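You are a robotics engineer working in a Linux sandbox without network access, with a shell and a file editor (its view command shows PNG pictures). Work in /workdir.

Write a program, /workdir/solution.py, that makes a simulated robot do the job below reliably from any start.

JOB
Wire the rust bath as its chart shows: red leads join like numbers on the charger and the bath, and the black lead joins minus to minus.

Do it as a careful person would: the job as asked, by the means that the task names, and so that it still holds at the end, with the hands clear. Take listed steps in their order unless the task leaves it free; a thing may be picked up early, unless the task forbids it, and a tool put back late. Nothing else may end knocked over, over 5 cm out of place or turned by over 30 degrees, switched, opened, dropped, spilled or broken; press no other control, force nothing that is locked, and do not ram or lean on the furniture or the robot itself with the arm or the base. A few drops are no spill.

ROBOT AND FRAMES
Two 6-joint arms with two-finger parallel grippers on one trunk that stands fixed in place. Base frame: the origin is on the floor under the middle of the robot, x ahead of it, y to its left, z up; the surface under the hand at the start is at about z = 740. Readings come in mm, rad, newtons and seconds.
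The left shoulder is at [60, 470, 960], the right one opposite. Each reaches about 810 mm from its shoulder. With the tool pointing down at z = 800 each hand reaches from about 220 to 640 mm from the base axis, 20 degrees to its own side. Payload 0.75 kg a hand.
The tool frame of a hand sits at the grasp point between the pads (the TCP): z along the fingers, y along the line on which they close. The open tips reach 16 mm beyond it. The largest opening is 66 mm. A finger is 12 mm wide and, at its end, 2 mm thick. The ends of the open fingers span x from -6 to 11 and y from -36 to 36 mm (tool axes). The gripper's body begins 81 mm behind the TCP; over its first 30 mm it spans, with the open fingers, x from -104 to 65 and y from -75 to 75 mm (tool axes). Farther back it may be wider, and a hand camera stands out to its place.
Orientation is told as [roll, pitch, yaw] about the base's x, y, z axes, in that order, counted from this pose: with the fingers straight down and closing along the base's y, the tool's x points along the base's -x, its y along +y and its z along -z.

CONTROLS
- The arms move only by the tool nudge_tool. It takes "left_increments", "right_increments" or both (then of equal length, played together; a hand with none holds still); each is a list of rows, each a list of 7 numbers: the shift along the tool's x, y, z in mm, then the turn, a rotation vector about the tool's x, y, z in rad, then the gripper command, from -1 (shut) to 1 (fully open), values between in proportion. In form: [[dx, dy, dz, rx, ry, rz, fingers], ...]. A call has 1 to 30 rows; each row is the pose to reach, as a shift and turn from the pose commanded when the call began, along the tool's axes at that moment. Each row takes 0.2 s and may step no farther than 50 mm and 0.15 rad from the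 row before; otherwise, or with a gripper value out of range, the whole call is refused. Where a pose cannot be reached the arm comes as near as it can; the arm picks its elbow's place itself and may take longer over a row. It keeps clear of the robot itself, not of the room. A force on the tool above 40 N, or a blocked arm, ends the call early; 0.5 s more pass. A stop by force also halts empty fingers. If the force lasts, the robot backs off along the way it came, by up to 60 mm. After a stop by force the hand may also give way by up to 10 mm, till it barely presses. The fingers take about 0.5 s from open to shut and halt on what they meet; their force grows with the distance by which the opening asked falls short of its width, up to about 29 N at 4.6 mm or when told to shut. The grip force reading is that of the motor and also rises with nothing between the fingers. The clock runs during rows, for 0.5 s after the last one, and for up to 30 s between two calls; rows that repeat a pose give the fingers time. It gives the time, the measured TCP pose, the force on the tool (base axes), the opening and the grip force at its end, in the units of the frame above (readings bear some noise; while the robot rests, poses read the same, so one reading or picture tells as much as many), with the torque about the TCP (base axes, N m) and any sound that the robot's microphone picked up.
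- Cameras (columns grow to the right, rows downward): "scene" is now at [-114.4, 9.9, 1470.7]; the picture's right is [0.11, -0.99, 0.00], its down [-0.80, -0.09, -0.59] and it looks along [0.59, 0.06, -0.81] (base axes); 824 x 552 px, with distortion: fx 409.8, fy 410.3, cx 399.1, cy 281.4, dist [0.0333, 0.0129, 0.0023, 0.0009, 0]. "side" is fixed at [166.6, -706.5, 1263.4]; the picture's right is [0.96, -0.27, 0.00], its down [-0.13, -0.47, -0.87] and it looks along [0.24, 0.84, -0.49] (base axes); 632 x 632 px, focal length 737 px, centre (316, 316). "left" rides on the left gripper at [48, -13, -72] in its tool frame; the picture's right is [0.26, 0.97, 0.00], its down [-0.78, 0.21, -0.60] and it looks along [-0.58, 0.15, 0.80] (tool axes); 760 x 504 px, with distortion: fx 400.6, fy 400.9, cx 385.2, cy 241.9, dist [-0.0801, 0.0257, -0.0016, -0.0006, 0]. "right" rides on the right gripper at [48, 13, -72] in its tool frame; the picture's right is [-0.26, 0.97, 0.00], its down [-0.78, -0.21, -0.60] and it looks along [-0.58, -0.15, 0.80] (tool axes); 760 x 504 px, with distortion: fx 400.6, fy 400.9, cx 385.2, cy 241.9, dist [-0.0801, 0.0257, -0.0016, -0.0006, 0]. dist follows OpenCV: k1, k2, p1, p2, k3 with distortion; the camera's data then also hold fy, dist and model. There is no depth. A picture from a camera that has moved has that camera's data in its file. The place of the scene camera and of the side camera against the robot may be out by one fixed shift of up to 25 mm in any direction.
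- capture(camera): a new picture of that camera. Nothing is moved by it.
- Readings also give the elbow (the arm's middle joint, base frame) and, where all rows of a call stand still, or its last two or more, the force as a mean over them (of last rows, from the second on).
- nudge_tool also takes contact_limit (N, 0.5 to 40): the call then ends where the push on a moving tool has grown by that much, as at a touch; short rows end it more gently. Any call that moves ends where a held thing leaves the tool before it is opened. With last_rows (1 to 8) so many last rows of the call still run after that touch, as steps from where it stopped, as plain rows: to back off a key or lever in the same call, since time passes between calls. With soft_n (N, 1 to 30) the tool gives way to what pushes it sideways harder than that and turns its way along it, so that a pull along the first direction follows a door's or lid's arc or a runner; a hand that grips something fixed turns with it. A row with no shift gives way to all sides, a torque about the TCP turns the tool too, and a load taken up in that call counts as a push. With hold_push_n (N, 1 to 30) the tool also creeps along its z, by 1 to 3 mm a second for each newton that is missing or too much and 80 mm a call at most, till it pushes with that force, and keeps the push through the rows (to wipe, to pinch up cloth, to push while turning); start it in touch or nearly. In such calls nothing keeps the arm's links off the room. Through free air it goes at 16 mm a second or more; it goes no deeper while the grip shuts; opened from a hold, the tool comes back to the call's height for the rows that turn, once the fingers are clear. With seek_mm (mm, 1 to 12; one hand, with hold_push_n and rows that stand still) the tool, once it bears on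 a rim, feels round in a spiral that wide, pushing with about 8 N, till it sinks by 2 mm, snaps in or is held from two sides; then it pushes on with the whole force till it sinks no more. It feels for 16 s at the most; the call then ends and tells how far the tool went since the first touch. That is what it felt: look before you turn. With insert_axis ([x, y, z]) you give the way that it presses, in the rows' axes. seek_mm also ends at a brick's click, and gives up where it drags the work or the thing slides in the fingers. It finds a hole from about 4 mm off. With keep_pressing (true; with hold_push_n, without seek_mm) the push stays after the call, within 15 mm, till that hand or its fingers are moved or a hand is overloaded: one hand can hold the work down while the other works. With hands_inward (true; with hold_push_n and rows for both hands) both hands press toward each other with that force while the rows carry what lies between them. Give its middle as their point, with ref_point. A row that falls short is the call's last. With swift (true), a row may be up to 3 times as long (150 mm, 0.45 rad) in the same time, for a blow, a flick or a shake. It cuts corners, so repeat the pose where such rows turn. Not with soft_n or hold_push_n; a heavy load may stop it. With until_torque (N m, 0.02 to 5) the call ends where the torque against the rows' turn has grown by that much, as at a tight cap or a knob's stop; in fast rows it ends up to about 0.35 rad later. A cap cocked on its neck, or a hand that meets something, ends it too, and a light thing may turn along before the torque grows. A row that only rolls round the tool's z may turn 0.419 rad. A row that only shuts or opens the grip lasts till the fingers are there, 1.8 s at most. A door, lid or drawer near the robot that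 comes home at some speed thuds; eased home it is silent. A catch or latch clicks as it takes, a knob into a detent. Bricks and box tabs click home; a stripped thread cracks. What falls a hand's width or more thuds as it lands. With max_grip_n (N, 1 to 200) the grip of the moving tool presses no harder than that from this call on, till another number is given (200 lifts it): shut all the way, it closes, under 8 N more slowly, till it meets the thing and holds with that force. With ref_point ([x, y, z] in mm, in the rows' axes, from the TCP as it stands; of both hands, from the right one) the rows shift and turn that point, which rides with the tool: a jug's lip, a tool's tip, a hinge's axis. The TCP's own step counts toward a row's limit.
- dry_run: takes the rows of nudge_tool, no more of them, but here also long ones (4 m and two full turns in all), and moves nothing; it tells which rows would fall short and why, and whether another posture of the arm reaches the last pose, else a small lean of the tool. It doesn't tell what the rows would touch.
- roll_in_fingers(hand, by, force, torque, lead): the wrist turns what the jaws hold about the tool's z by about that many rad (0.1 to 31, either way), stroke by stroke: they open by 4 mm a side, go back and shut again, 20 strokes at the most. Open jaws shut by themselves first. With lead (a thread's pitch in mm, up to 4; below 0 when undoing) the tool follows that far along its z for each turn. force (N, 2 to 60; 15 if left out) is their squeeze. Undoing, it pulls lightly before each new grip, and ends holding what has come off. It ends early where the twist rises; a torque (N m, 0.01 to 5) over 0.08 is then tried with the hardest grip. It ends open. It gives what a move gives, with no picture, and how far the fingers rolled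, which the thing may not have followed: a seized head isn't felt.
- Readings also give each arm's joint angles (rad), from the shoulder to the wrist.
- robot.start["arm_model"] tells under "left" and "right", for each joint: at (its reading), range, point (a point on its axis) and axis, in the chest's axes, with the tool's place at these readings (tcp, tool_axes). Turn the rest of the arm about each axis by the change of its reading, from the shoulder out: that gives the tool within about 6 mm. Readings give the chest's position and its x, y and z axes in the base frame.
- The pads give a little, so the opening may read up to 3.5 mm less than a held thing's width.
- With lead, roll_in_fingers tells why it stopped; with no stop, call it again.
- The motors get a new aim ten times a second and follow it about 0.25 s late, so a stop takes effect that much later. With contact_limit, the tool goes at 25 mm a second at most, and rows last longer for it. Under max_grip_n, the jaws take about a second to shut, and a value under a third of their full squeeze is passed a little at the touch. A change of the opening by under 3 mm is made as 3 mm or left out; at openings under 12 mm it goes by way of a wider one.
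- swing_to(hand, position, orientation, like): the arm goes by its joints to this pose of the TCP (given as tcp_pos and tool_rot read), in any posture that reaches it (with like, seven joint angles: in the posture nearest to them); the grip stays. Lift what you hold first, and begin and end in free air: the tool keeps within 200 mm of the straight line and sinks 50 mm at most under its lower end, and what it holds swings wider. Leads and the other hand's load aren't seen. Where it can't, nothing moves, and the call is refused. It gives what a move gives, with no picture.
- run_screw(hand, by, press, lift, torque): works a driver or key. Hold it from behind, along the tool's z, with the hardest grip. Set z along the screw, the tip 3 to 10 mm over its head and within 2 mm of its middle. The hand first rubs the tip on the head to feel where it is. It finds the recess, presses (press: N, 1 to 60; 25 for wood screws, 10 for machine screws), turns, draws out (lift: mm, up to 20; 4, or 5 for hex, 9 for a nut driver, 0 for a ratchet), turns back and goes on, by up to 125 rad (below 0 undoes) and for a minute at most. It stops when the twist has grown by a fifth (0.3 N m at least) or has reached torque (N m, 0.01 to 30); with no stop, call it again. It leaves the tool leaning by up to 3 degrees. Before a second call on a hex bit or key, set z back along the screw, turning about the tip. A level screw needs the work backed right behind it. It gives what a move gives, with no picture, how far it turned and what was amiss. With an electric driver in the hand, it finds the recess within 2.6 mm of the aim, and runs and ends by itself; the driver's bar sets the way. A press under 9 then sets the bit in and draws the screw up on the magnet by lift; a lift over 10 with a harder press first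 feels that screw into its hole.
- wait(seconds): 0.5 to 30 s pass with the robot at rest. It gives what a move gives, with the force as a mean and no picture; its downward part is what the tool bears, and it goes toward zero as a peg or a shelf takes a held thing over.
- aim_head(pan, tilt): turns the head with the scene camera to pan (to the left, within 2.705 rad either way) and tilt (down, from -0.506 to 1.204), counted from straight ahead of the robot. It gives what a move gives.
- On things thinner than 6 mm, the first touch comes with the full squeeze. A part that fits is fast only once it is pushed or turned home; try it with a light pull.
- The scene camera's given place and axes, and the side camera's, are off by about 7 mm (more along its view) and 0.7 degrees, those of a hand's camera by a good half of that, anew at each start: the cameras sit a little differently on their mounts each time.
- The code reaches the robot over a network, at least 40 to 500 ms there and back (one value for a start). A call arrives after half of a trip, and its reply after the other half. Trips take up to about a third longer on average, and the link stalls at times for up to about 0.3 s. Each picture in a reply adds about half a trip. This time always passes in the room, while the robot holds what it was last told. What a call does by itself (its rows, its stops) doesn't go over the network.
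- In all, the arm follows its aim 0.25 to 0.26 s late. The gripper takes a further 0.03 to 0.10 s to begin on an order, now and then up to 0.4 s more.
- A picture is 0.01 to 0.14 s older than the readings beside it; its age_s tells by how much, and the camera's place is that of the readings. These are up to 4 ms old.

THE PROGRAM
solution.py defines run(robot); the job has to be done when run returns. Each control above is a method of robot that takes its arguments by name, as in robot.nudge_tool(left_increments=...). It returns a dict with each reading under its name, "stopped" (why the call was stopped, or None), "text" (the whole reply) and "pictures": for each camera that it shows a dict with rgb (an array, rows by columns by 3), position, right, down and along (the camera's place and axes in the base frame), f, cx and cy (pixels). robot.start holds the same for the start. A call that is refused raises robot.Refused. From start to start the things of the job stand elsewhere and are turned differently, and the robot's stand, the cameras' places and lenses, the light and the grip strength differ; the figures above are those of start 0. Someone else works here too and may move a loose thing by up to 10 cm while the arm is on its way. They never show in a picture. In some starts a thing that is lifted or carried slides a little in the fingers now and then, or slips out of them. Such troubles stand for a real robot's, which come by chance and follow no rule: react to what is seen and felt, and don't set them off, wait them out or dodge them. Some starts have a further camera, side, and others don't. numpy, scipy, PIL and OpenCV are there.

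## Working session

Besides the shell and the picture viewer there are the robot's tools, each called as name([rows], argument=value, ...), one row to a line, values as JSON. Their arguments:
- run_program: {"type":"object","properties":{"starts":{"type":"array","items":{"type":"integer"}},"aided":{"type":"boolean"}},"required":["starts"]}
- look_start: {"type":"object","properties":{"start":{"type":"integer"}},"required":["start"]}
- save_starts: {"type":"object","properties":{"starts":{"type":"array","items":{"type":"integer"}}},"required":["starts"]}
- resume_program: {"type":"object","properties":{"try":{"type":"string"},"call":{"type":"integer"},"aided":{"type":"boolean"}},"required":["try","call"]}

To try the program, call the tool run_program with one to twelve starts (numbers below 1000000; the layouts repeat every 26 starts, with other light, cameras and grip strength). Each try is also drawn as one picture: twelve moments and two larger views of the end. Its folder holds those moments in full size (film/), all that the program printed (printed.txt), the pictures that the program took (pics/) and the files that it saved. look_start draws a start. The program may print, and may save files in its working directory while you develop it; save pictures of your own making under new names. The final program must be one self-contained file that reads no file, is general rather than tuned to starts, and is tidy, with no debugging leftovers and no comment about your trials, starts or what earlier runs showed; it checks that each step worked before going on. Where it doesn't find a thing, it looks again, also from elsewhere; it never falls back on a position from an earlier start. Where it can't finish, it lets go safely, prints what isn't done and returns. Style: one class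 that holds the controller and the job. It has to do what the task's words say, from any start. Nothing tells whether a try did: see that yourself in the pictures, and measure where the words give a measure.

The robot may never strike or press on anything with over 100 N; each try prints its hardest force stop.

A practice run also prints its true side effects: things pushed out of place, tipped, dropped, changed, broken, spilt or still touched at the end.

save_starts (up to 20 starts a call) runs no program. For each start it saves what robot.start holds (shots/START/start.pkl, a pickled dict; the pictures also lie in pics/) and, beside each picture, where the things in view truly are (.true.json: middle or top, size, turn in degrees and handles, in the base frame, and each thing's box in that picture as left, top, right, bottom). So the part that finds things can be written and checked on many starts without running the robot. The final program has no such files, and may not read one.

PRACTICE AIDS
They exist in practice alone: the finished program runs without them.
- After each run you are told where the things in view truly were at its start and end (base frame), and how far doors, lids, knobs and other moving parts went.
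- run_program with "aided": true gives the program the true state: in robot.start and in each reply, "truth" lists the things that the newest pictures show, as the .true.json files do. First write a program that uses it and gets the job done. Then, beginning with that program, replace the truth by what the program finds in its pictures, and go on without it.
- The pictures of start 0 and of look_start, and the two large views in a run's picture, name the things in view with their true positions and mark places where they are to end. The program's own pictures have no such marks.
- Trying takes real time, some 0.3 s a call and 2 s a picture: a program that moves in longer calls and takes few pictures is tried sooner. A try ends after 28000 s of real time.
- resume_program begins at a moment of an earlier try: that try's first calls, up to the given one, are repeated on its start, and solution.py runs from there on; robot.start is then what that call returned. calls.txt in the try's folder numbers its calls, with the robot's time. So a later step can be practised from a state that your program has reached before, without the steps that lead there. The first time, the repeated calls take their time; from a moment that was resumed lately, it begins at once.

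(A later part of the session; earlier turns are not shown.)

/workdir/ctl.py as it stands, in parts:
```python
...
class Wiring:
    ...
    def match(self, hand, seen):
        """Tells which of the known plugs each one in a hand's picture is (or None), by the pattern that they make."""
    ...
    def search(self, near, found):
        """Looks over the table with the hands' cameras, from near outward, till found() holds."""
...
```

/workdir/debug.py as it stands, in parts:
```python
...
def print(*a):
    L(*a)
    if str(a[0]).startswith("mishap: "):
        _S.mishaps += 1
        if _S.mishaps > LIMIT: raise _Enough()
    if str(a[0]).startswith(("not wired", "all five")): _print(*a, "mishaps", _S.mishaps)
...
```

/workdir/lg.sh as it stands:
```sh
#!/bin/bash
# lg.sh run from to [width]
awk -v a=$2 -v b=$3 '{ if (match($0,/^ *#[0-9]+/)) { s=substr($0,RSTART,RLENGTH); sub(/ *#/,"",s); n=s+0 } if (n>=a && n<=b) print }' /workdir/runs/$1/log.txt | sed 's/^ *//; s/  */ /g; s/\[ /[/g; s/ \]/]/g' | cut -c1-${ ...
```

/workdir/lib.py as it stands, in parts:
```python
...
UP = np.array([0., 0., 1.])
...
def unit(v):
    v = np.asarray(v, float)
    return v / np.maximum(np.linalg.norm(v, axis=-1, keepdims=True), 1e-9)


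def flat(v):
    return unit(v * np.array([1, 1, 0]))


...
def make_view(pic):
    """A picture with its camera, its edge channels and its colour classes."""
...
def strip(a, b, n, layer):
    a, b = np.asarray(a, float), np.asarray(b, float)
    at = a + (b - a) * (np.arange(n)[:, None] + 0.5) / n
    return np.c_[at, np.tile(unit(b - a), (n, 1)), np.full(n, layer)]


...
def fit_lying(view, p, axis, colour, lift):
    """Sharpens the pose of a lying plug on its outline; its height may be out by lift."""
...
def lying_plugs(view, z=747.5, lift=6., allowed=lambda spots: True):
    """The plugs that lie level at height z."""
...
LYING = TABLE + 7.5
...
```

```bash
cd /workdir && cat > t38.py <<'EOF'
from lib import *
import lib,json,glob
np.set_printoptions(precision=1,suppress=True,linewidth=200)
from PIL import Image
def load(d,n):
    f=glob.glob('%s/pics/%03d_*.png'%(d,n))[0]; j=json.load(open(f[:-4]+'.json')); return f,j
if __name__=='__main__':
    print(sorted(glob.glob('runs/050_start73/pics/*.png'))[40:75])
    print(load('runs/050_start73',254))
EOF
python3 t38.py; sed -n 1,75p vis.py
```

```text
['runs/050_start73/pics/150_left.png', 'runs/050_start73/pics/175_scene.png', 'runs/050_start73/pics/178_left.png', 'runs/050_start73/pics/180_left.png', 'runs/050_start73/pics/184_left.png', 'runs/050_start73/pics/194_left.png', 'runs/050_start73/pics/197_left.png', 'runs/050_start73/pics/200_left.png', 'runs/050_start73/pics/202_left.png', 'runs/050_start73/pics/211_left.png', 'runs/050_start73/pics/249_scene.png', 'runs/050_start73/pics/254_left.png', 'runs/050_start73/pics/258_scene.png', 'runs/050_start73/pics/261_left.png', 'runs/050_start73/pics/264_left.png', 'runs/050_start73/pics/268_left.png', 'runs/050_start73/pics/272_right.png', 'runs/050_start73/pics/276_left.png',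 'runs/050_start73/pics/282_right.png', 'runs/050_start73/pics/286_left.png', 'runs/050_start73/pics/289_left.png', 'runs/050_start73/pics/294_right.png', 'runs/050_start73/pics/300_left.png', 'runs/050_start73/pics/304_scene.png', 'runs/050_start73/pics/307_left.png', 'runs/050_start73/pics/310_left.png', 'runs/050_start73/pics/313_left.png', 'runs/050_start73/pics/317_left.png', 'runs/050_start73/pics/322_right.png', 'runs/050_start73/pics/326_left.png', 'runs/050_start73/pics/331_right.png', 'runs/050_start73/pics/334_right.png', 'runs/050_start73/pics/340_left.png', 'runs/050_start73/pics/344_scene.png', 'runs/050_start73/pics/347_left.png']
('runs/050_start73/pics/254_left.png', {'position': [401.6, 72.9, 927.7], 'right': [0.6931, -0.6524, 0.3066], 'down': [-0.7191, -0.5958, 0.3578], 'along': [-0.0508, -0.4685, -0.882], 'f': 400.6, 'cx': 385.2, 'cy': 241.9, 'fy': 400.9, 'dist': [-0.0801, 0.0257, -0.0016, -0.0006, 0], 'model': 'radial', 'age_s': 0.043})
from collections import Counter
from types import SimpleNamespace as Bag
import cv2
import numpy as np
from scipy.optimize import linear_sum_assignment
from scipy.sparse import coo_matrix
from scipy.sparse.csgraph import dijkstra
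from scipy.spatial.transform import Rotation

UP = np.array([0., 0., 1.])
RED, GOLD, DARK, GREEN, BLUE, WHITE = range(6)


def unit(v):
    v = np.asarray(v, float)
    return v / np.maximum(np.linalg.norm(v, axis=-1, keepdims=True), 1e-9)


def flat(v):
    return unit(v * np.array([1, 1, 0]))


def turn(v):
    return Rotation.from_rotvec(v).as_matrix()


def turn_of(R):
    return Rotation.from_matrix(R).as_rotvec()


def ramp(v, low, high):
    return np.clip((v - low) / (high - low), 0, 1)


def make_view(pic):
    """A picture with its camera, its edge channels and its colour classes."""
    u, _, vt = np.linalg.svd(np.stack([pic["right"], pic["down"], pic["along"]], 1))
    rgb = cv2.GaussianBlur(pic["rgb"].astype(np.float32), (0, 0), 0.6)
    few = rgb[::4, ::4].reshape(-1, 3) + 1
    tint = few / few.mean(1, keepdims=True)
    neutral = (np.abs(tint - 1).max(1) < 0.12) & (few.mean(1) > 85)
    bright = 170.
    if neutral.sum() > 200:
        rgb /= np.median(tint[neutral], 0).astype(np.float32)
        bright = np.median(few[neutral].mean(1))
    r, g, b = cv2.split(rgb)
    grey = (r + g + b) / 3
    red = ramp((r - np.maximum(g, b)) / (r + 30), 0.24, 0.42)
    gold = ramp((g - b) / (g + 30), 0.07, 0.2) * (1 - red)
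    blue = ramp((b - r) / (b + 30), 0.08, 0.2)
    pale = 1 - np.maximum(np.maximum(red, gold), blue)
    return Bag(rgb=pic["rgb"], p=np.array(pic["position"], float), R=u @ vt, hidden=np.zeros(r.shape, bool),
               f=np.array([pic["f"], pic.get("fy", pic["f"])]), c=np.array([pic["cx"], pic["cy"]]),
               dist=np.array(pic.get("dist", np.zeros(5)), float),
               edge=np.stack([r - g, 1.5 * (g - b), -110 * np.log(grey + 15), g, 1.5 * (b - r), np.minimum(g, r)]),
               hue=np.stack([220 * (r - g) / (r + g + 20), 330 * (g - b) / (g + b + 20), -110 * np.log(grey + 15)]),
               paint=np.stack([red, gold, ramp(grey / bright, 0.66, 0.5) * pale, 0 * red, blue,
                               ramp(grey / bright, 0.6, 0.85) * pale]))


def project(view, points):
    q = (np.asarray(points, float) - view.p) @ view.R
    depth = np.maximum(q[..., 2], 1e-3)
    x, y = np.clip(q[..., 0] / depth, -2, 2), np.clip(q[..., 1] / depth, -2, 2)
    k1, k2, p1, p2, k3 = view.dist
    r2 = x * x + y * y
    k = 1 + r2 * (k1 + r2 * (k2 + r2 * k3))
    return view.c + view.f * np.stack([x * k + 2 * p1 * x * y + p2 * (r2 + 2 * x * x),
                                       y * k + p1 * (r2 + 2 * y * y) + 2 * p2 * x * y], -1)


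def rays(view, pixels):
    K = np.array([[view.f[0], 0, view.c[0]], [0, view.f[1], view.c[1]], [0, 0, 1]])
    n = cv2.undistortPoints(np.asarray(pixels, float).reshape(-1, 1, 2), K, view.dist)[:, 0]
    return np.c_[n, np.ones(len(n))] @ view.R.T
```

```bash
cd /workdir && cat > t39.py <<'EOF'
from t38 import *
def view(d,n):
    f,j=load(d,n); return make_view(dict(j,rgb=np.array(Image.open(f).convert('RGB'))))
def fr(view, p, axis, colour, lift):
    best = fit_lying(view, p, flat(axis), colour, lift)
    if np.linalg.norm(p - view.p) < 260 and 0.3 < best.edges < 0.8:
        sight = (view.p - p) / (view.p - p)[2]
        tilted = [fit_lying(view, p + rise * sight, unit(flat(axis) + tilt * UP), colour, lift) for tilt,rise in OPT]
        if V: print('    ',best.p,'%.2f'%best.edges,['%.2f'%f.edges for f in tilted])
        best = max([best] + [fit for fit in tilted if fit.edges > best.edges + 0.1], key=lambda fit: fit.edges)
    return best
lib.fit_resting=fr
d='runs/050_start73'
V=0
for n in (254,261,264,276,300,347):
    v=view(d,n)
    for OPT in ([(-.4,0),(-.4,7),(.4,0),(.4,7)],[(-.4,0),(-.4,7),(.4,0),(.4,7),(-.8,12),(-1.3,18),(-.6,18)]):
        V=len(OPT)>4
        print(n,[(f.p.round().tolist(),f.axis.round(2).tolist(),round(f.paint,2),round(f.edges,2)) for f in lying_plugs(v,LYING) if np.linalg.norm(f.p-[385,15,750])<40])
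EOF
python3 t39.py
```

```text
254 [([376.0, 11.0, 754.0], [-0.53, -0.71, -0.47], np.float64(0.3), np.float64(0.51))]
     [375.    8.4 748.9] 0.32 ['0.46', '0.51', '0.28', '0.33', '0.53', '0.65', '0.43']
     [375.1   8.7 749.4] 0.31 ['0.46', '0.49', '0.28', '0.29', '0.53', '0.65', '0.45']
     [452.2  53.9 747.5] 0.37 ['0.34', '0.30', '0.35', '0.33', '0.22', '0.16', '0.23']
     [449.9  53.1 747.2] 0.36 ['0.30', '0.30', '0.32', '0.33', '0.24', '0.15', '0.24']
     [450.2  53.1 746.8] 0.36 ['0.30', '0.32', '0.35', '0.33', '0.21', '0.15', '0.26']
     [557.5 -28.8 747.9] 0.33 ['0.31', '0.29', '0.26', '0.27', '0.15', '0.15', '0.30']
254 [([378.0, 14.0, 759.0], [-0.37, -0.57, -0.73], np.float64(0.15), np.float64(0.65))]
261 [([390.0, 15.0, 746.0], [-0.91, -0.42, 0.02], np.float64(0.29), np.float64(0.59))]
261 [([390.0, 15.0, 746.0], [-0.91, -0.42, 0.02], np.float64(0.29), np.float64(0.59))]
264 [([387.0, 17.0, 747.0], [-0.73, -0.69, 0.02], np.float64(0.39), np.float64(0.6))]
264 [([387.0, 17.0, 747.0], [-0.73, -0.69, 0.02], np.float64(0.39), np.float64(0.6))]
276 [([398.0, 30.0, 749.0], [-0.86, -0.51, 0.08], np.float64(0.73), np.float64(0.82))]
276 [([398.0, 30.0, 749.0], [-0.86, -0.51, 0.08], np.float64(0.73), np.float64(0.82))]
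300 [([378.0, 14.0, 756.0], [-0.63, -0.68, -0.36], np.float64(0.34), np.float64(0.48))]
     [383.5  16.3 749.6] 0.40 ['0.41', '0.43', '0.35', '0.35', '0.66', '0.30', '0.46']
     [378.4  11.9 749.9] 0.36 ['0.41', '0.48', '0.33', '0.40', '0.67', '0.33', '0.38']
300 [([381.0, 18.0, 760.0], [-0.4, -0.6, -0.7], np.float64(0.22), np.float64(0.67))]
347 [([392.0, 16.0, 748.0], [-0.95, -0.32, 0.0], np.float64(0.31), np.float64(0.63))]
347 [([392.0, 16.0, 748.0], [-0.95, -0.32, 0.0], np.float64(0.31), np.float64(0.63))]
```

```bash
cd /workdir && ./lg.sh 050_start60 28 112 170 | grep -v '^!!' | head -170
```

```text
#28 t47 l 3 -> [295. 243.1 781.4] F [-1. -0. 2.] w 14.1 {'max_grip_n': 5.0} 
lower left [294.2 242.8 751.7] R[-84. 0. 45.] 11
#29 t48 l 3 c[294.2 242.8 766.7] -> [294.7 243.6 768.8] F [-2. 4. 4.] w 14.1 
#30 t50 l 2 c[294.2 242.8 764.2] -> [295.3 242.1 764.2] F [-2. 2. 4.] w 14.4 
#31 t51 l 2 c[294.2 242.8 761.7] -> [294.4 243. 762.1] F [2. 1. 4.] w 14.4 
#32 t53 l 2 c[294.2 242.8 759.2] -> [294. 243.6 760.1] F [1. -0. 4.] w 14.4 
#33 t54 l 2 c[294.2 242.8 756.7] -> [294.2 243.2 757.3] F [-1. 4. 4.] w 14.4 
#34 t55 l 2 c[294.2 242.8 754.2] -> [293.9 243.7 755.3] F [-2. 6. 7.] w 14.7 
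#35 t57 l 2 c[294.2 242.8 751.7] -> [294.1 244.4 753.6] F [-2. 4. 9.] w 14.4 
#36 t58 l 2 c[294.2 242.8 749.2] -> [294.3 244.3 753.5] F [-3. 6. 14.] w 14.4 
= 1.76
#37 t59 l 3 c[294.3 244.3 753.5] F9 -> [294.2 244.5 753.6] F [1. -1. 12.] w 14.4 
#38 t61 l 2 c[294.2 244.5 753.6] -> [294.1 244.6 753.7] F [-0. -2. 6.] w 14.4 
#39 t62 l 3 -> [293.9 244.6 753.7] F [0. -2. 2.] w 13.4 {'max_grip_n': 200.0} 
#40 t64 l 3 m[293.9 244.6 823.7] -> [292.9 246.3 815.1] F [2. -2. -2.] w 13.4 
#41 pic left 
held False 0.38 0.00 [0.5 0.5 11.6] slant 59.5
held True 0.94 0.88 [2.9 0.4 10.5] slant 56.0
insert charger 1
face charger 1
approach charger 1 -0.00
#42 t69 l 17 m[425.2 263.8 930.9] -> [424.5 263.7 931.9] F [3. -2. -1.] w 13.4 
#43 t71 l 5 c[465.2 263.8 940.9] -> [465. 264.8 940.8] F [-3. 2. -1.] w 13.4 
sight left charger 1 110
#44 pic left 
held False 0.92 0.87 [2.9 0.5 10.5] slant 56.1
dev charger [532.6 165.1 818.1] [1.1 -0.8 -2.] d [-2. -1.3 -1.9] score 0.73 [30, 30, 26, 10, 0]
= True
#45 t73 l 4 m[476.7 254.5 893.4] -> [481.9 255. 899.] F [0. -1. 1.] w 13.4 
#46 t74 l 2 c[476.7 254.5 893.4] -> [476.9 254.9 892.5] F [0. 0. 0.] w 13.4 
sight left charger 1 18 30
#47 pic left 
held False 0.91 0.87 [3. 0.4 10.5] slant 56.1
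dev charger [531.2 160.9 820.8] [-0.3 0.7 -0.6] d [-3.2 -4.2 1.8] score 0.73 [30, 22, 6, 0, 0]
= True
#48 t77 l 5 c[490.4 247.1 872.9] -> [490.3 247.6 872.9] F [1. -1. 2.] w 13.4 
sight left charger 1 6 15
#49 pic left 
held False 0.90 0.88 [2.9 0.4 10.5] slant 56.1
dev charger [531. 160.4 821.] [0. 0.3 -0.] d [-2. -1.4 -0.1] score 0.50 [26, 8, 0, 0, 0]
= True
= -0.00
touch charger 1 -0.00
#50 t79 l 3 c[508.7 244.1 869.] -> [507.8 244.1 868.1] F [-3. 2. 0.] w 13.4 
lower left [508.7 244.1 860.] R[-3. 1. -56.] 2
#51 t80 l 2 c[508.7 244.1 866.] -> [509.4 243.4 867.] F [-3. 2. 2.] w 13.4 
#52 t82 l 2 c[508.7 244.1 863.5] -> [510.1 244.4 864.4] F [0. 0. 1.] w 13.4 
#53 t83 l 2 c[508.7 244.1 861.] -> [508.7 244.5 860.5] F [1. -0. 1.] w 13.4 
#54 t84 l 2 c[508.7 244.1 858.5] -> [508.3 243.5 858.9] F [-1. -1. 4.] w 13.4 
#55 t86 l 2 c[508.7 244.1 856.] -> [508.8 243.2 858.8] F [-4. 2. 6.] w 13.4 
= -1.17
#56 t87 l 2 c[508.8 243.2 858.8] F3 -> [509. 242.9 858.8] F [-0. 1. 5.] w 13.4 
sound charger 1
sight left charger 1 2 6
#57 pic left 
held False 0.83 0.73 [2.8 0.4 10.5] slant 56.1
dev charger [530.9 160.2 821.2] [0. -0. -0.] d [-0.4 -0.1 -0.] score 0.47 [22, 15, 0, 0, 0]
= True
= sounded [3.4 -0. 7.6] 
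#58 t89 l 3 c[509. 242.9 867.8] -> [508.5 242.7 863.9] F [-0. 0. -3.] w 13.4 
#59 t91 l 3 c[511. 238. 867.8] -> [510.4 237.5 868.6] F [-1. 1. 2.] w 13.4 
lower left [511. 237.9 858.8] R[-3. 1. -56.] 2
#60 t92 l 2 c[511. 238. 864.8] -> [512.4 237.4 868.7] F [-2. 1. 1.] w 13.4 
#61 t93 l 2 c[511. 238. 862.3] -> [511.1 238.8 862.1] F [0. -0. 1.] w 13.4 
#62 t95 l 2 c[511. 238. 859.8] -> [511.2 238.1 859.1] F [-3. 3. 1.] w 13.4 
#63 t96 l 2 c[511. 238. 857.3] -> [511.7 237.4 858.9] F [-1. 0. 4.] w 13.4 
#64 t97 l 2 c[511. 238. 854.8] -> [512.6 237.7 858.9] F [-3. -0. 6.] w 13.4 
= 0.08
press 821.22
pivot 0
#65 t99 l 3 c[512.6 237.7 858.9] F5 -> [512.6 237.7 859.] F [3. -2. 9.] w 13.4 
#66 t100 l 2 c[512.6 237.8 859.] F7 -> [512.7 237.6 858.8] F [-1. -1. 13.] w 13.4 
#67 t102 l 3 c[512.7 237.7 858.8] F10 -> [512.6 237.7 858.9] F [3. -2. 14.] w 13.4 
#68 t103 l 3 c[512.6 237.7 858.9] -> [512.7 237.6 859.] F [0. 0. 6.] w 13.4 
= -0.20
pivot 0
sound charger 1 0
sight left charger 1 2 6
#69 pic left 
held False 0.69 0.71 [3.6 -0.1 7.8] slant 56.1
dev charger [530.5 160.2 821.1] [0.1 -0. 0.1] d [-0.4 -0. -0.2] score 0.44 [21, 14, 0, 0, 0]
dev charger [530.7 160.2 821.] [0. 0. 0.] d [-0.3 0. -0.2] score 0.44 [21, 14, 0, 0, 0]
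dev charger [530.6 160.2 821.1] [0. 0. 0.] d [-0.3 0. -3.] score 0.44 [21, 14, 0, 0, 0]
dev charger [530.8 160.2 821.] [-0. 0. -0.] d [-0.2 -0. 2.6] score 0.44 [21, 14, 0, 0, 0]
= True
= sounded [3.5 -0. 8.3] 
#70 t105 l 3 c[512.7 237.6 868.] -> [512.3 237.3 864.1] F [0. -1. -2.] w 13.4 
#71 t106 l 2 c[509.6 238.1 868.] -> [510.6 238.8 869.1] F [3. -1. -2.] w 13.4 
lower left [509.6 238.1 859.] R[-3. 1. -56.] 2
#72 t108 l 3 c[509.6 238.1 865.] -> [510. 237.9 868.] F [1. -1. 2.] w 13.4 
#73 t109 l 2 c[509.6 238.1 862.5] -> [508.6 238.1 862.9] F [-2. 2. 1.] w 13.4 
#74 t111 l 2 c[509.6 238.1 860.] -> [509.4 237.6 859.8] F [-4. 2. 1.] w 13.4 
#75 t112 l 2 c[509.6 238.1 857.5] -> [510.2 238. 858.7] F [-5. 3. 4.] w 13.4 
#76 t113 l 2 c[509.6 238.1 855.] -> [511.4 237.2 858.8] F [-3. 1. 6.] w 13.4 
= -0.23
press 820.97
pivot 0
#77 t115 l 3 c[511.4 237.2 858.8] F5 -> [511.4 237.2 858.8] F [-0. -1. 11.] w 13.4 
#78 t116 l 2 c[511.5 237.3 858.8] F7 -> [511.5 237.1 858.7] F [-7. 4. 13.] w 13.4 
#79 t118 l 3 c[511.6 237.2 858.7] F10 -> [512.1 236.8 858.8] F [-3. 1. 13.] w 13.4 
#80 t119 l 3 c[512.1 236.8 858.8] -> [512. 236.7 858.9] F [-3. 1. 7.] w 13.4 
= 0.06
pull_out
#81 t121 l 6 c[512. 236.4 862.9] F-2 -> [513.5 235.7 864.9] F [-2. 2. 1.] w 13.4 
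#82 t124 l 9 c[512. 237. 868.9] F-5 -> [514.4 235.6 873.8] F [3. -1. -3.] w 13.4 
#83 t126 l 7 c[512. 236.4 877.8] F-8 -> [516.3 234.9 888.4] F [-3. 4. 0.] w 13.4 
#84 t128 l 2 c[516.3 234.9 888.4] -> [515.4 234.8 883.8] F [4. -2. -2.] w 13.4 
= True
#85 pic left 
held False 0.72 0.76 [3.5 -0.1 8.2] slant 56.1
held True 0.83 0.88 [2.7 0.5 10.9] slant 57.6
touch charger 1 -0.00
#86 t130 l 4 c[507.5 243.9 868.5] -> [508.1 243.8 868.9] F [1. -1. 2.] w 13.4 
lower left [507.5 243.9 859.5] R[-3. 1. -57.] 2
#87 t131 l 2 c[507.5 243.9 865.5] -> [507.2 244.6 864.7] F [2. 0. 2.] w 13.4 
#88 t133 l 2 c[507.5 243.9 863.] -> [507.4 244.1 863.] F [-2. 2. 0.] w 13.4 
#89 t134 l 2 c[507.5 243.9 860.5] -> [507.7 244. 861.] F [-3. 2. 2.] w 13.4 
#90 t135 l 2 c[507.5 243.9 858.] -> [507.9 244.1 858.9] F [-0. -1. 2.] w 13.4 
#91 t137 l 2 c[507.5 243.9 855.5] -> [508.7 243.8 858.7] F [-3. 2. 3.] w 13.4 
= -0.85
#92 t138 l 2 c[508.7 243.8 858.7] F3 -> [509.2 243.5 858.6] F [-7. 3. 11.] w 13.4 
sound charger 1
sight left charger 1 2 6
#93 pic left 
held False 0.84 0.76 [2.6 0.5 10.9] slant 57.6
dev charger [531.3 160. 821.] [-0. 0. -0.] d [0.5 -0.2 -0.] score 0.45 [22, 13, 0, 0, 0]
dev charger [531.1 160. 821.] [0. -0. -0.] d [0.3 -0.2 0.] score 0.46 [22, 14, 0, 0, 0]
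= True
= sounded [3.2 0.1 8.2] 
#94 t140 l 3 c[509.2 243.5 867.6] -> [508.5 241.7 864.4] F [-0. -1. -2.] w 13.4 
#95 t141 l 2 c[509. 238.1 867.6] -> [508.6 240.7 867.2] F [-2. 2. 0.] w 13.4 
#96 t143 l 2 c[509. 238.1 867.6] -> [510.1 236. 870.2] F [-2. 1. -0.] w 13.4 
#97 t144 l 2 c[509. 238.1 867.6] -> [509.6 238.2 867.8] F [1. -1. 1.] w 13.4 
lower left [509. 238.1 858.6] R[-3. 1. -57.] 2
#98 t145 l 2 c[509. 238.1 864.6] -> [509.1 239. 865.8] F [1. -1. 0.] w 13.4 
#99 t147 l 2 c[509. 238.1 862.1] -> [508.9 238.5 861.9] F [-3. 2. 2.] w 13.4 
#100 t148 l 2 c[509. 238.1 859.6] -> [508.9 238.3 859.7] F [-2. 2. 2.] w 13.4 
#101 t149 l 2 c[509. 238.1 857.1] -> [509.8 237.1 858.7] F [-3. 1. 3.] w 13.4 
#102 t150 l 2 c[509. 238.1 854.6] -> [510.3 236.7 858.6] F [-1. -0. 5.] w 13.4 
= -0.03
press 821.03
pivot 0
#103 t152 l 3 c[510.3 236.7 858.6] F5 -> [509.9 236.9 858.6] F [2. -2. 6.] w 13.4 
#104 t154 l 3 c[510.1 237. 858.6] F7 -> [509.9 236.9 858.5] F [1. 0. 11.] w 13.4 
#105 t155 l 3 c[510.1 237. 858.5] F10 -> [510. 237.1 858.5] F [2. -0. 16.] w 13.4 
#106 t156 l 3 c[510. 237.1 858.5] -> [509.9 237.2 858.6] F [1. -0. 6.] w 13.4 
= -0.03
pivot 0
sound charger 1 0
sight left charger 1 2 6
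#107 pic left 
held False 0.71 0.47 [3.4 0.2 8.4] slant 57.6
held True 0.72 0.71 [3.3 0.1 9.2] slant 61.5
dev charger [530.5 159.9 821.] [0. -0. 0.] d [-0.6 -0.1 -0.1] score 0.46 [20, 17, 0, 0, 0]
= True
= sounded [3.7 -0.1 7.7] 
#108 t158 l 3 c[509.9 237.2 867.6] -> [509.5 236.5 864.2] F [-0. -0. -2.] w 13.4 
#109 t160 l 2 c[510.9 238.5 867.6] -> [510.8 238.3 867.6] F [1. -2. -2.] w 13.4 
lower left [510.9 238.5 858.6] R[-3. 2. -58.] 2
#110 t161 l 2 c[510.9 238.5 864.6] -> [511.1 239.4 867.6] F [0. -0. 1.] w 13.4 
#111 t162 l 2 c[510.9 238.5 862.1] -> [511.3 237.7 863.5] F [-3. 1. 1.] w 13.4 
#112 t164 l 2 c[510.9 238.5 859.6] -> [510.2 237.6 858.9] F [1. -0. 2.] w 13.4 
```

```bash
cd /workdir && cat t32.py; python3 - <<'EOF'
import re,cv2,numpy as np
d='runs/050_start60'; T=[l.strip() for l in open(d+'/log.txt')]
ns=[]
for i,l in enumerate(T):
    if re.match(r'sound charger \w+ [\d.]+',l): ns.append(int(T[i+2].split()[0][1:]))
ims=[]
for n in ns[:8]:
    im=cv2.imread(d+'/o%03d.jpg'%n)[90:270,330:570]; im=cv2.resize(im,None,fx=1.6,fy=1.6,interpolation=cv2.INTER_CUBIC); cv2.putText(im,str(n),(4,14),0,.5,(0,255,255),1); ims.append(im)
while len(ims)%4: ims.append(0*ims[0])
cv2.imwrite('v/a.png',np.vstack([np.hstack(ims[i:i+4]) for i in range(0,len(ims),4)]))
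print(ns)
EOF
```

```text
import re,glob,sys,cv2,numpy as np
want=sys.argv[2]; ims=[]; which=int(sys.argv[3]) if len(sys.argv)>3 else 3
for d in sorted(glob.glob('runs/%s_start*'%sys.argv[1])):
    try: T=[l.strip() for l in open(d+'/log.txt')]
    except: continue
    i=next((i for i,l in enumerate(T) if l.startswith('approach '+want)),None)
    if i is None: continue
    j=next((j for j in range(i,len(T)) if T[j] in('survey','recover')),len(T))
    pics=[int(l.split()[0][1:]) for l in T[i:j] if re.match(r'#\d+ pic',l)]
    z=[re.search(r'true \[.*, (\d+)\.0\]',l) for l in T[i:j] if 'true [' in l]
    ev=''.join({'press':'p','shove':'s','sweep':'w','pull_out':'o'}.get(l.split()[0],'') for l in T[i:j] if l)
    if len(pics)<=which: continue
    im=cv2.imread(d+'/o%03d.jpg'%pics[which])
    if im is None: continue
    im=im[0:200,230:530].copy(); cv2.putText(im,'%s %s %s'%(d[5:].replace('start',''),ev,z[-1].group(1) if z else ''),(4,192),0,.55,(0,255,255),2); ims.append(im)
while len(ims)%5: ims.append(0*ims[0])
cv2.imwrite('v/a.png',np.vstack([np.hstack(ims[i:i+5]) for i in range(0,len(ims),5)]))
[69, 107, 176, 212, 699, 850, 888]
```

View /workdir/v/a.png

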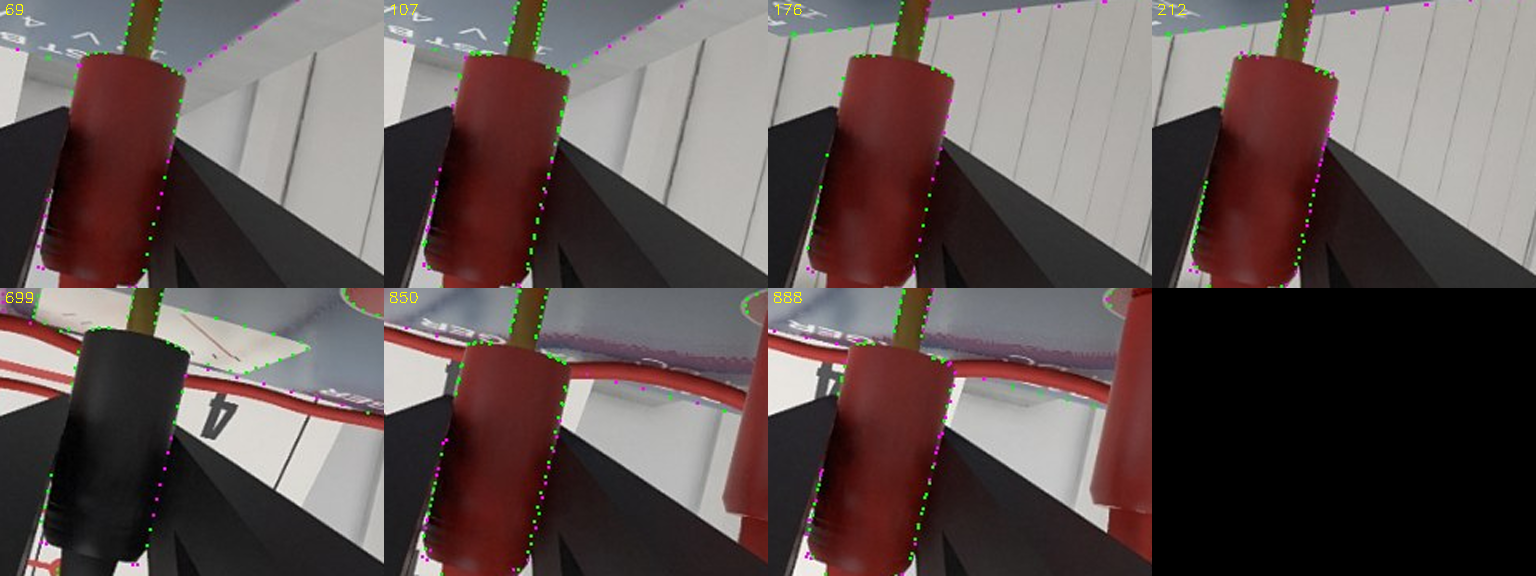

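```bash
cd /workdir && python3 - <<'EOF'
import re,cv2,numpy as np
d='runs/050_start60'
ims=[]
for n in [57,69, 107, 176, 212, 699, 850, 888]:
    im=cv2.imread(d+'/o%03d.jpg'%n)[0:120,345:505]; im=cv2.resize(im,None,fx=2.4,fy=2.4,interpolation=cv2.INTER_CUBIC); cv2.putText(im,str(n),(4,14),0,.5,(0,255,255),1); ims.append(im)
while len(ims)%4: ims.append(0*ims[0])
cv2.imwrite('v/a.png',np.vstack([np.hstack(ims[i:i+4]) for i in range(0,len(ims),4)]))
EOF
```

```text
(no output)
```

View /workdir/v/a.png

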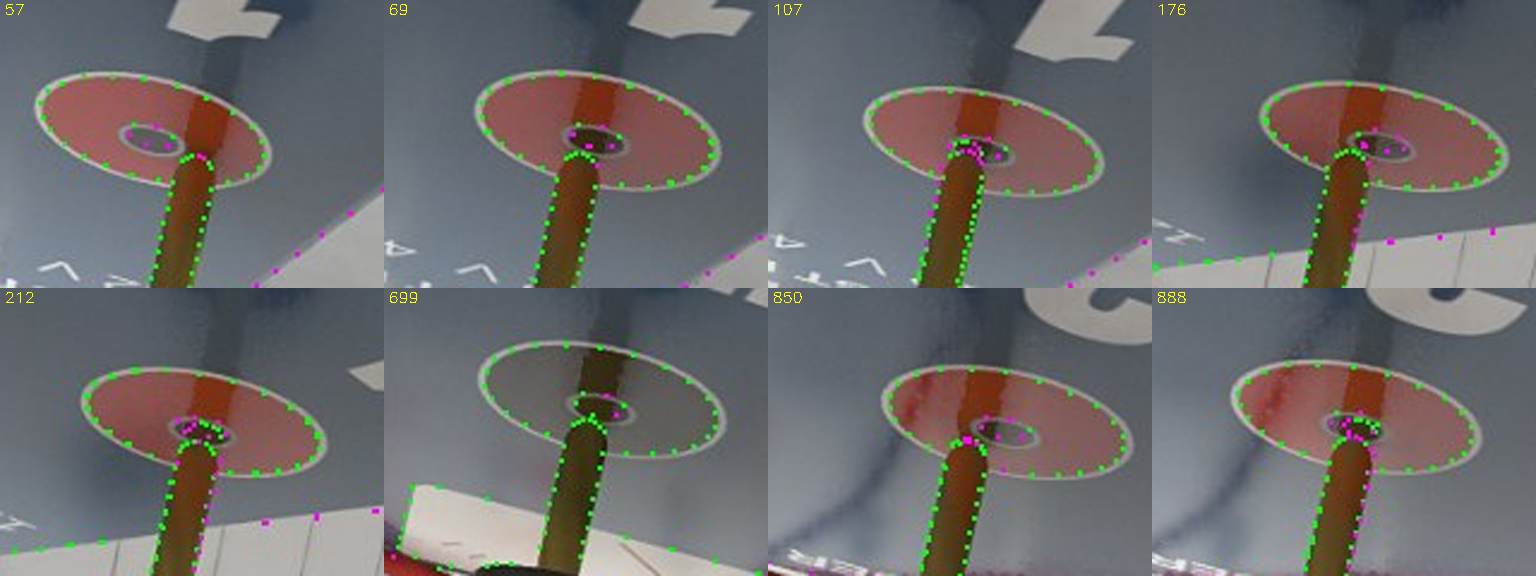

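```bash
cd /workdir; for r in $(ls runs | cut -c1-3 | sort -u); do n=$(ls -d runs/${r}_* | wc -l); s=$(cat runs/${r}_*/log.txt 2>/dev/null | grep -c '^ *mishap: '); i=$(cat runs/${r}_*/log.txt 2>/dev/null | grep -c '^ *insert'); [ $i -gt 9 ] && echo "$r n=$n inserts=$i mishaps=$s"; done; cat runs/0[2-5]*/log.txt | grep '^ *mishap: ' | cut -c1-70 | sed 's/stopped: .*/stopped/' | sort | uniq -c | sort -rn; grep -l 'mishap: the plug slipped' runs/*/log.txt; grep -ih 'slip\|slid\|moved' runs/*/printed.txt | sort | uniq -c | head
```

```text
011 n=3 inserts=25 mishaps=0
023 n=6 inserts=41 mishaps=0
025 n=6 inserts=37 mishaps=0
030 n=8 inserts=34 mishaps=56
032 n=10 inserts=55 mishaps=70
033 n=12 inserts=107 mishaps=45
036 n=6 inserts=62 mishaps=5
043 n=12 inserts=113 mishaps=33
050 n=6 inserts=61 mishaps=12
     74 mishap: the plug slipped out of the fingers
     63 mishap: the plug is not where it was
     25 mishap: the plug does not sit well in the fingers
     24 mishap: the plug is out of the hands' reach
     20 mishap: the plug does not take its place in the fingers
     11 mishap: a plug is nowhere to be seen
      4 mishap: the plug lies otherwise than it seemed
      4 mishap: the left arm was stopped
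      4 mishap: the fingers did not close on the plug
      3 mishap: there is no way to move the plug to a better place
      3 mishap: the right arm was stopped
      3 mishap: the plug is no longer under the hand
      3 mishap: the plug does not go home
      2 mishap: the right arm fell short
      2 mishap: the plug has turned in the fingers
      2 mishap: the plug does not take its slant
      1 mishap: the right hand does not see the bath
      1 mishap: the right hand can't get at the socket
      1 mishap: the plug lies turned out of reach
      1 mishap: the left arm fell short
runs/029_start0/log.txt
runs/029_start1/log.txt
runs/029_start12/log.txt
runs/029_start20/log.txt
runs/029_start3/log.txt
runs/029_start6/log.txt
runs/030_start0/log.txt
runs/030_start1/log.txt
runs/030_start12/log.txt
runs/030_start20/log.txt
runs/030_start9/log.txt
runs/032_start0/log.txt
runs/032_start1/log.txt
runs/032_start12/log.txt
runs/032_start17/log.txt
runs/032_start20/log.txt
runs/032_start3/log.txt
runs/032_start6/log.txt
runs/032_start7/log.txt
runs/033_start12/log.txt
runs/033_start22/log.txt
runs/033_start7/log.txt
runs/036_start3/log.txt
runs/043_start47/log.txt
      1     raise Mishap("the plug slipped out of the fingers")
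      1 <run_path>.Mishap: the plug slipped out of the fingers
      2 lead 2: the plug slipped out of the fingers
      1 the plug slipped out of the fingers
```

```bash
cd /workdir && cat > t40.py <<'EOF'
import re,glob,sys,numpy as np
np.set_printoptions(precision=2,suppress=True)
rows=[]
vec=lambda s: np.array([float(x) for x in s.split()])
for d in sorted(sum((glob.glob('runs/%s*'%r) for r in sys.argv[1:]),[])):
    T=[l.strip() for l in open(d+'/log.txt')]; k=0
    for i,l in enumerate(T):
        if l.startswith('touch'): h=float(l.split()[-1]); sock=l.split()[1][0]+l.split()[2][0]
        if l.startswith('insert'): k=0
        if not l.startswith('press'): continue
        j=max(j for j in range(i) if T[j].startswith('lower'))
        p=vec(re.search(r'\[(.*?)\]',T[j]).group(1)); S=np.array([vec(re.search(r'-> \[(.*?)\]',x).group(1)) for x in T[j:i] if x.startswith('#')])
        dep=float(next(x for x in T[i:] if x.startswith('= ') or x.startswith('!!')).replace('!!','= 9').split()[1])
        R=np.array([[np.cos(h),np.sin(h)],[-np.sin(h),np.cos(h)]])
        free=[s for s in S if s[2]>p[2]+0.3]
        rows.append((d[-2:],T[j].split()[1][0],sock,k,dep,*(R@(S[-1]-p)[:2]),*(R@((free[-1] if free else S[0])-p)[:2]))); k+=1
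for hand in 'lr':
  for dev in 'cb':
    for ok in (1,0):
        A=np.array([r[5:] for r in rows if r[1]==hand and r[2][0]==dev and r[3]==0 and (r[4]>3.5)==ok])
        if len(A): print(hand,dev,'hit' if ok else 'miss',len(A),'landed',A[:,:2].mean(0),A[:,:2].std(0),'last free',A[:,2:].mean(0),A[:,2:].std(0))
for k in range(8):
    A=[r[4]>3.5 for r in rows if r[3]==k]
    if A: print(k,len(A),np.mean(A).round(2))
for s in sorted({r[2] for r in rows}): print(s,np.mean([r[4]>3.5 for r in rows if r[2]==s and r[3]==0]).round(2),end='; ')
EOF
python3 t40.py 036 043 050
```

```text
l c hit 99 landed [ 0.14 -0.12] [0.53 0.49] last free [ 0.15 -0.12] [0.63 0.7 ]
l c miss 22 landed [ 0.81 -0.62] [0.41 1.14] last free [ 0.35 -0.4 ] [0.41 1.12]
l b hit 5 landed [-0.11 -0.21] [0.56 0.36] last free [ 0.48 -0.02] [0.41 0.82]
l b miss 5 landed [0.84 0.11] [0.59 0.6 ] last free [0.33 0.57] [0.42 0.55]
r b hit 82 landed [0.31 0.11] [0.5  0.58] last free [0.16 0.09] [0.74 0.81]
r b miss 18 landed [ 0.72 -0.13] [0.64 1.09] last free [0.46 0.12] [0.64 0.99]
0 231 0.81
1 51 0.69
2 17 0.65
3 7 0.71
4 6 0.67
5 2 0.0
6 2 0.5
7 1 0.0
b1 0.62; b2 0.79; b3 0.82; b4 0.9; bm 0.82; c1 0.88; c2 0.79; c3 0.75; c4 0.79; cm 0.88; 
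```

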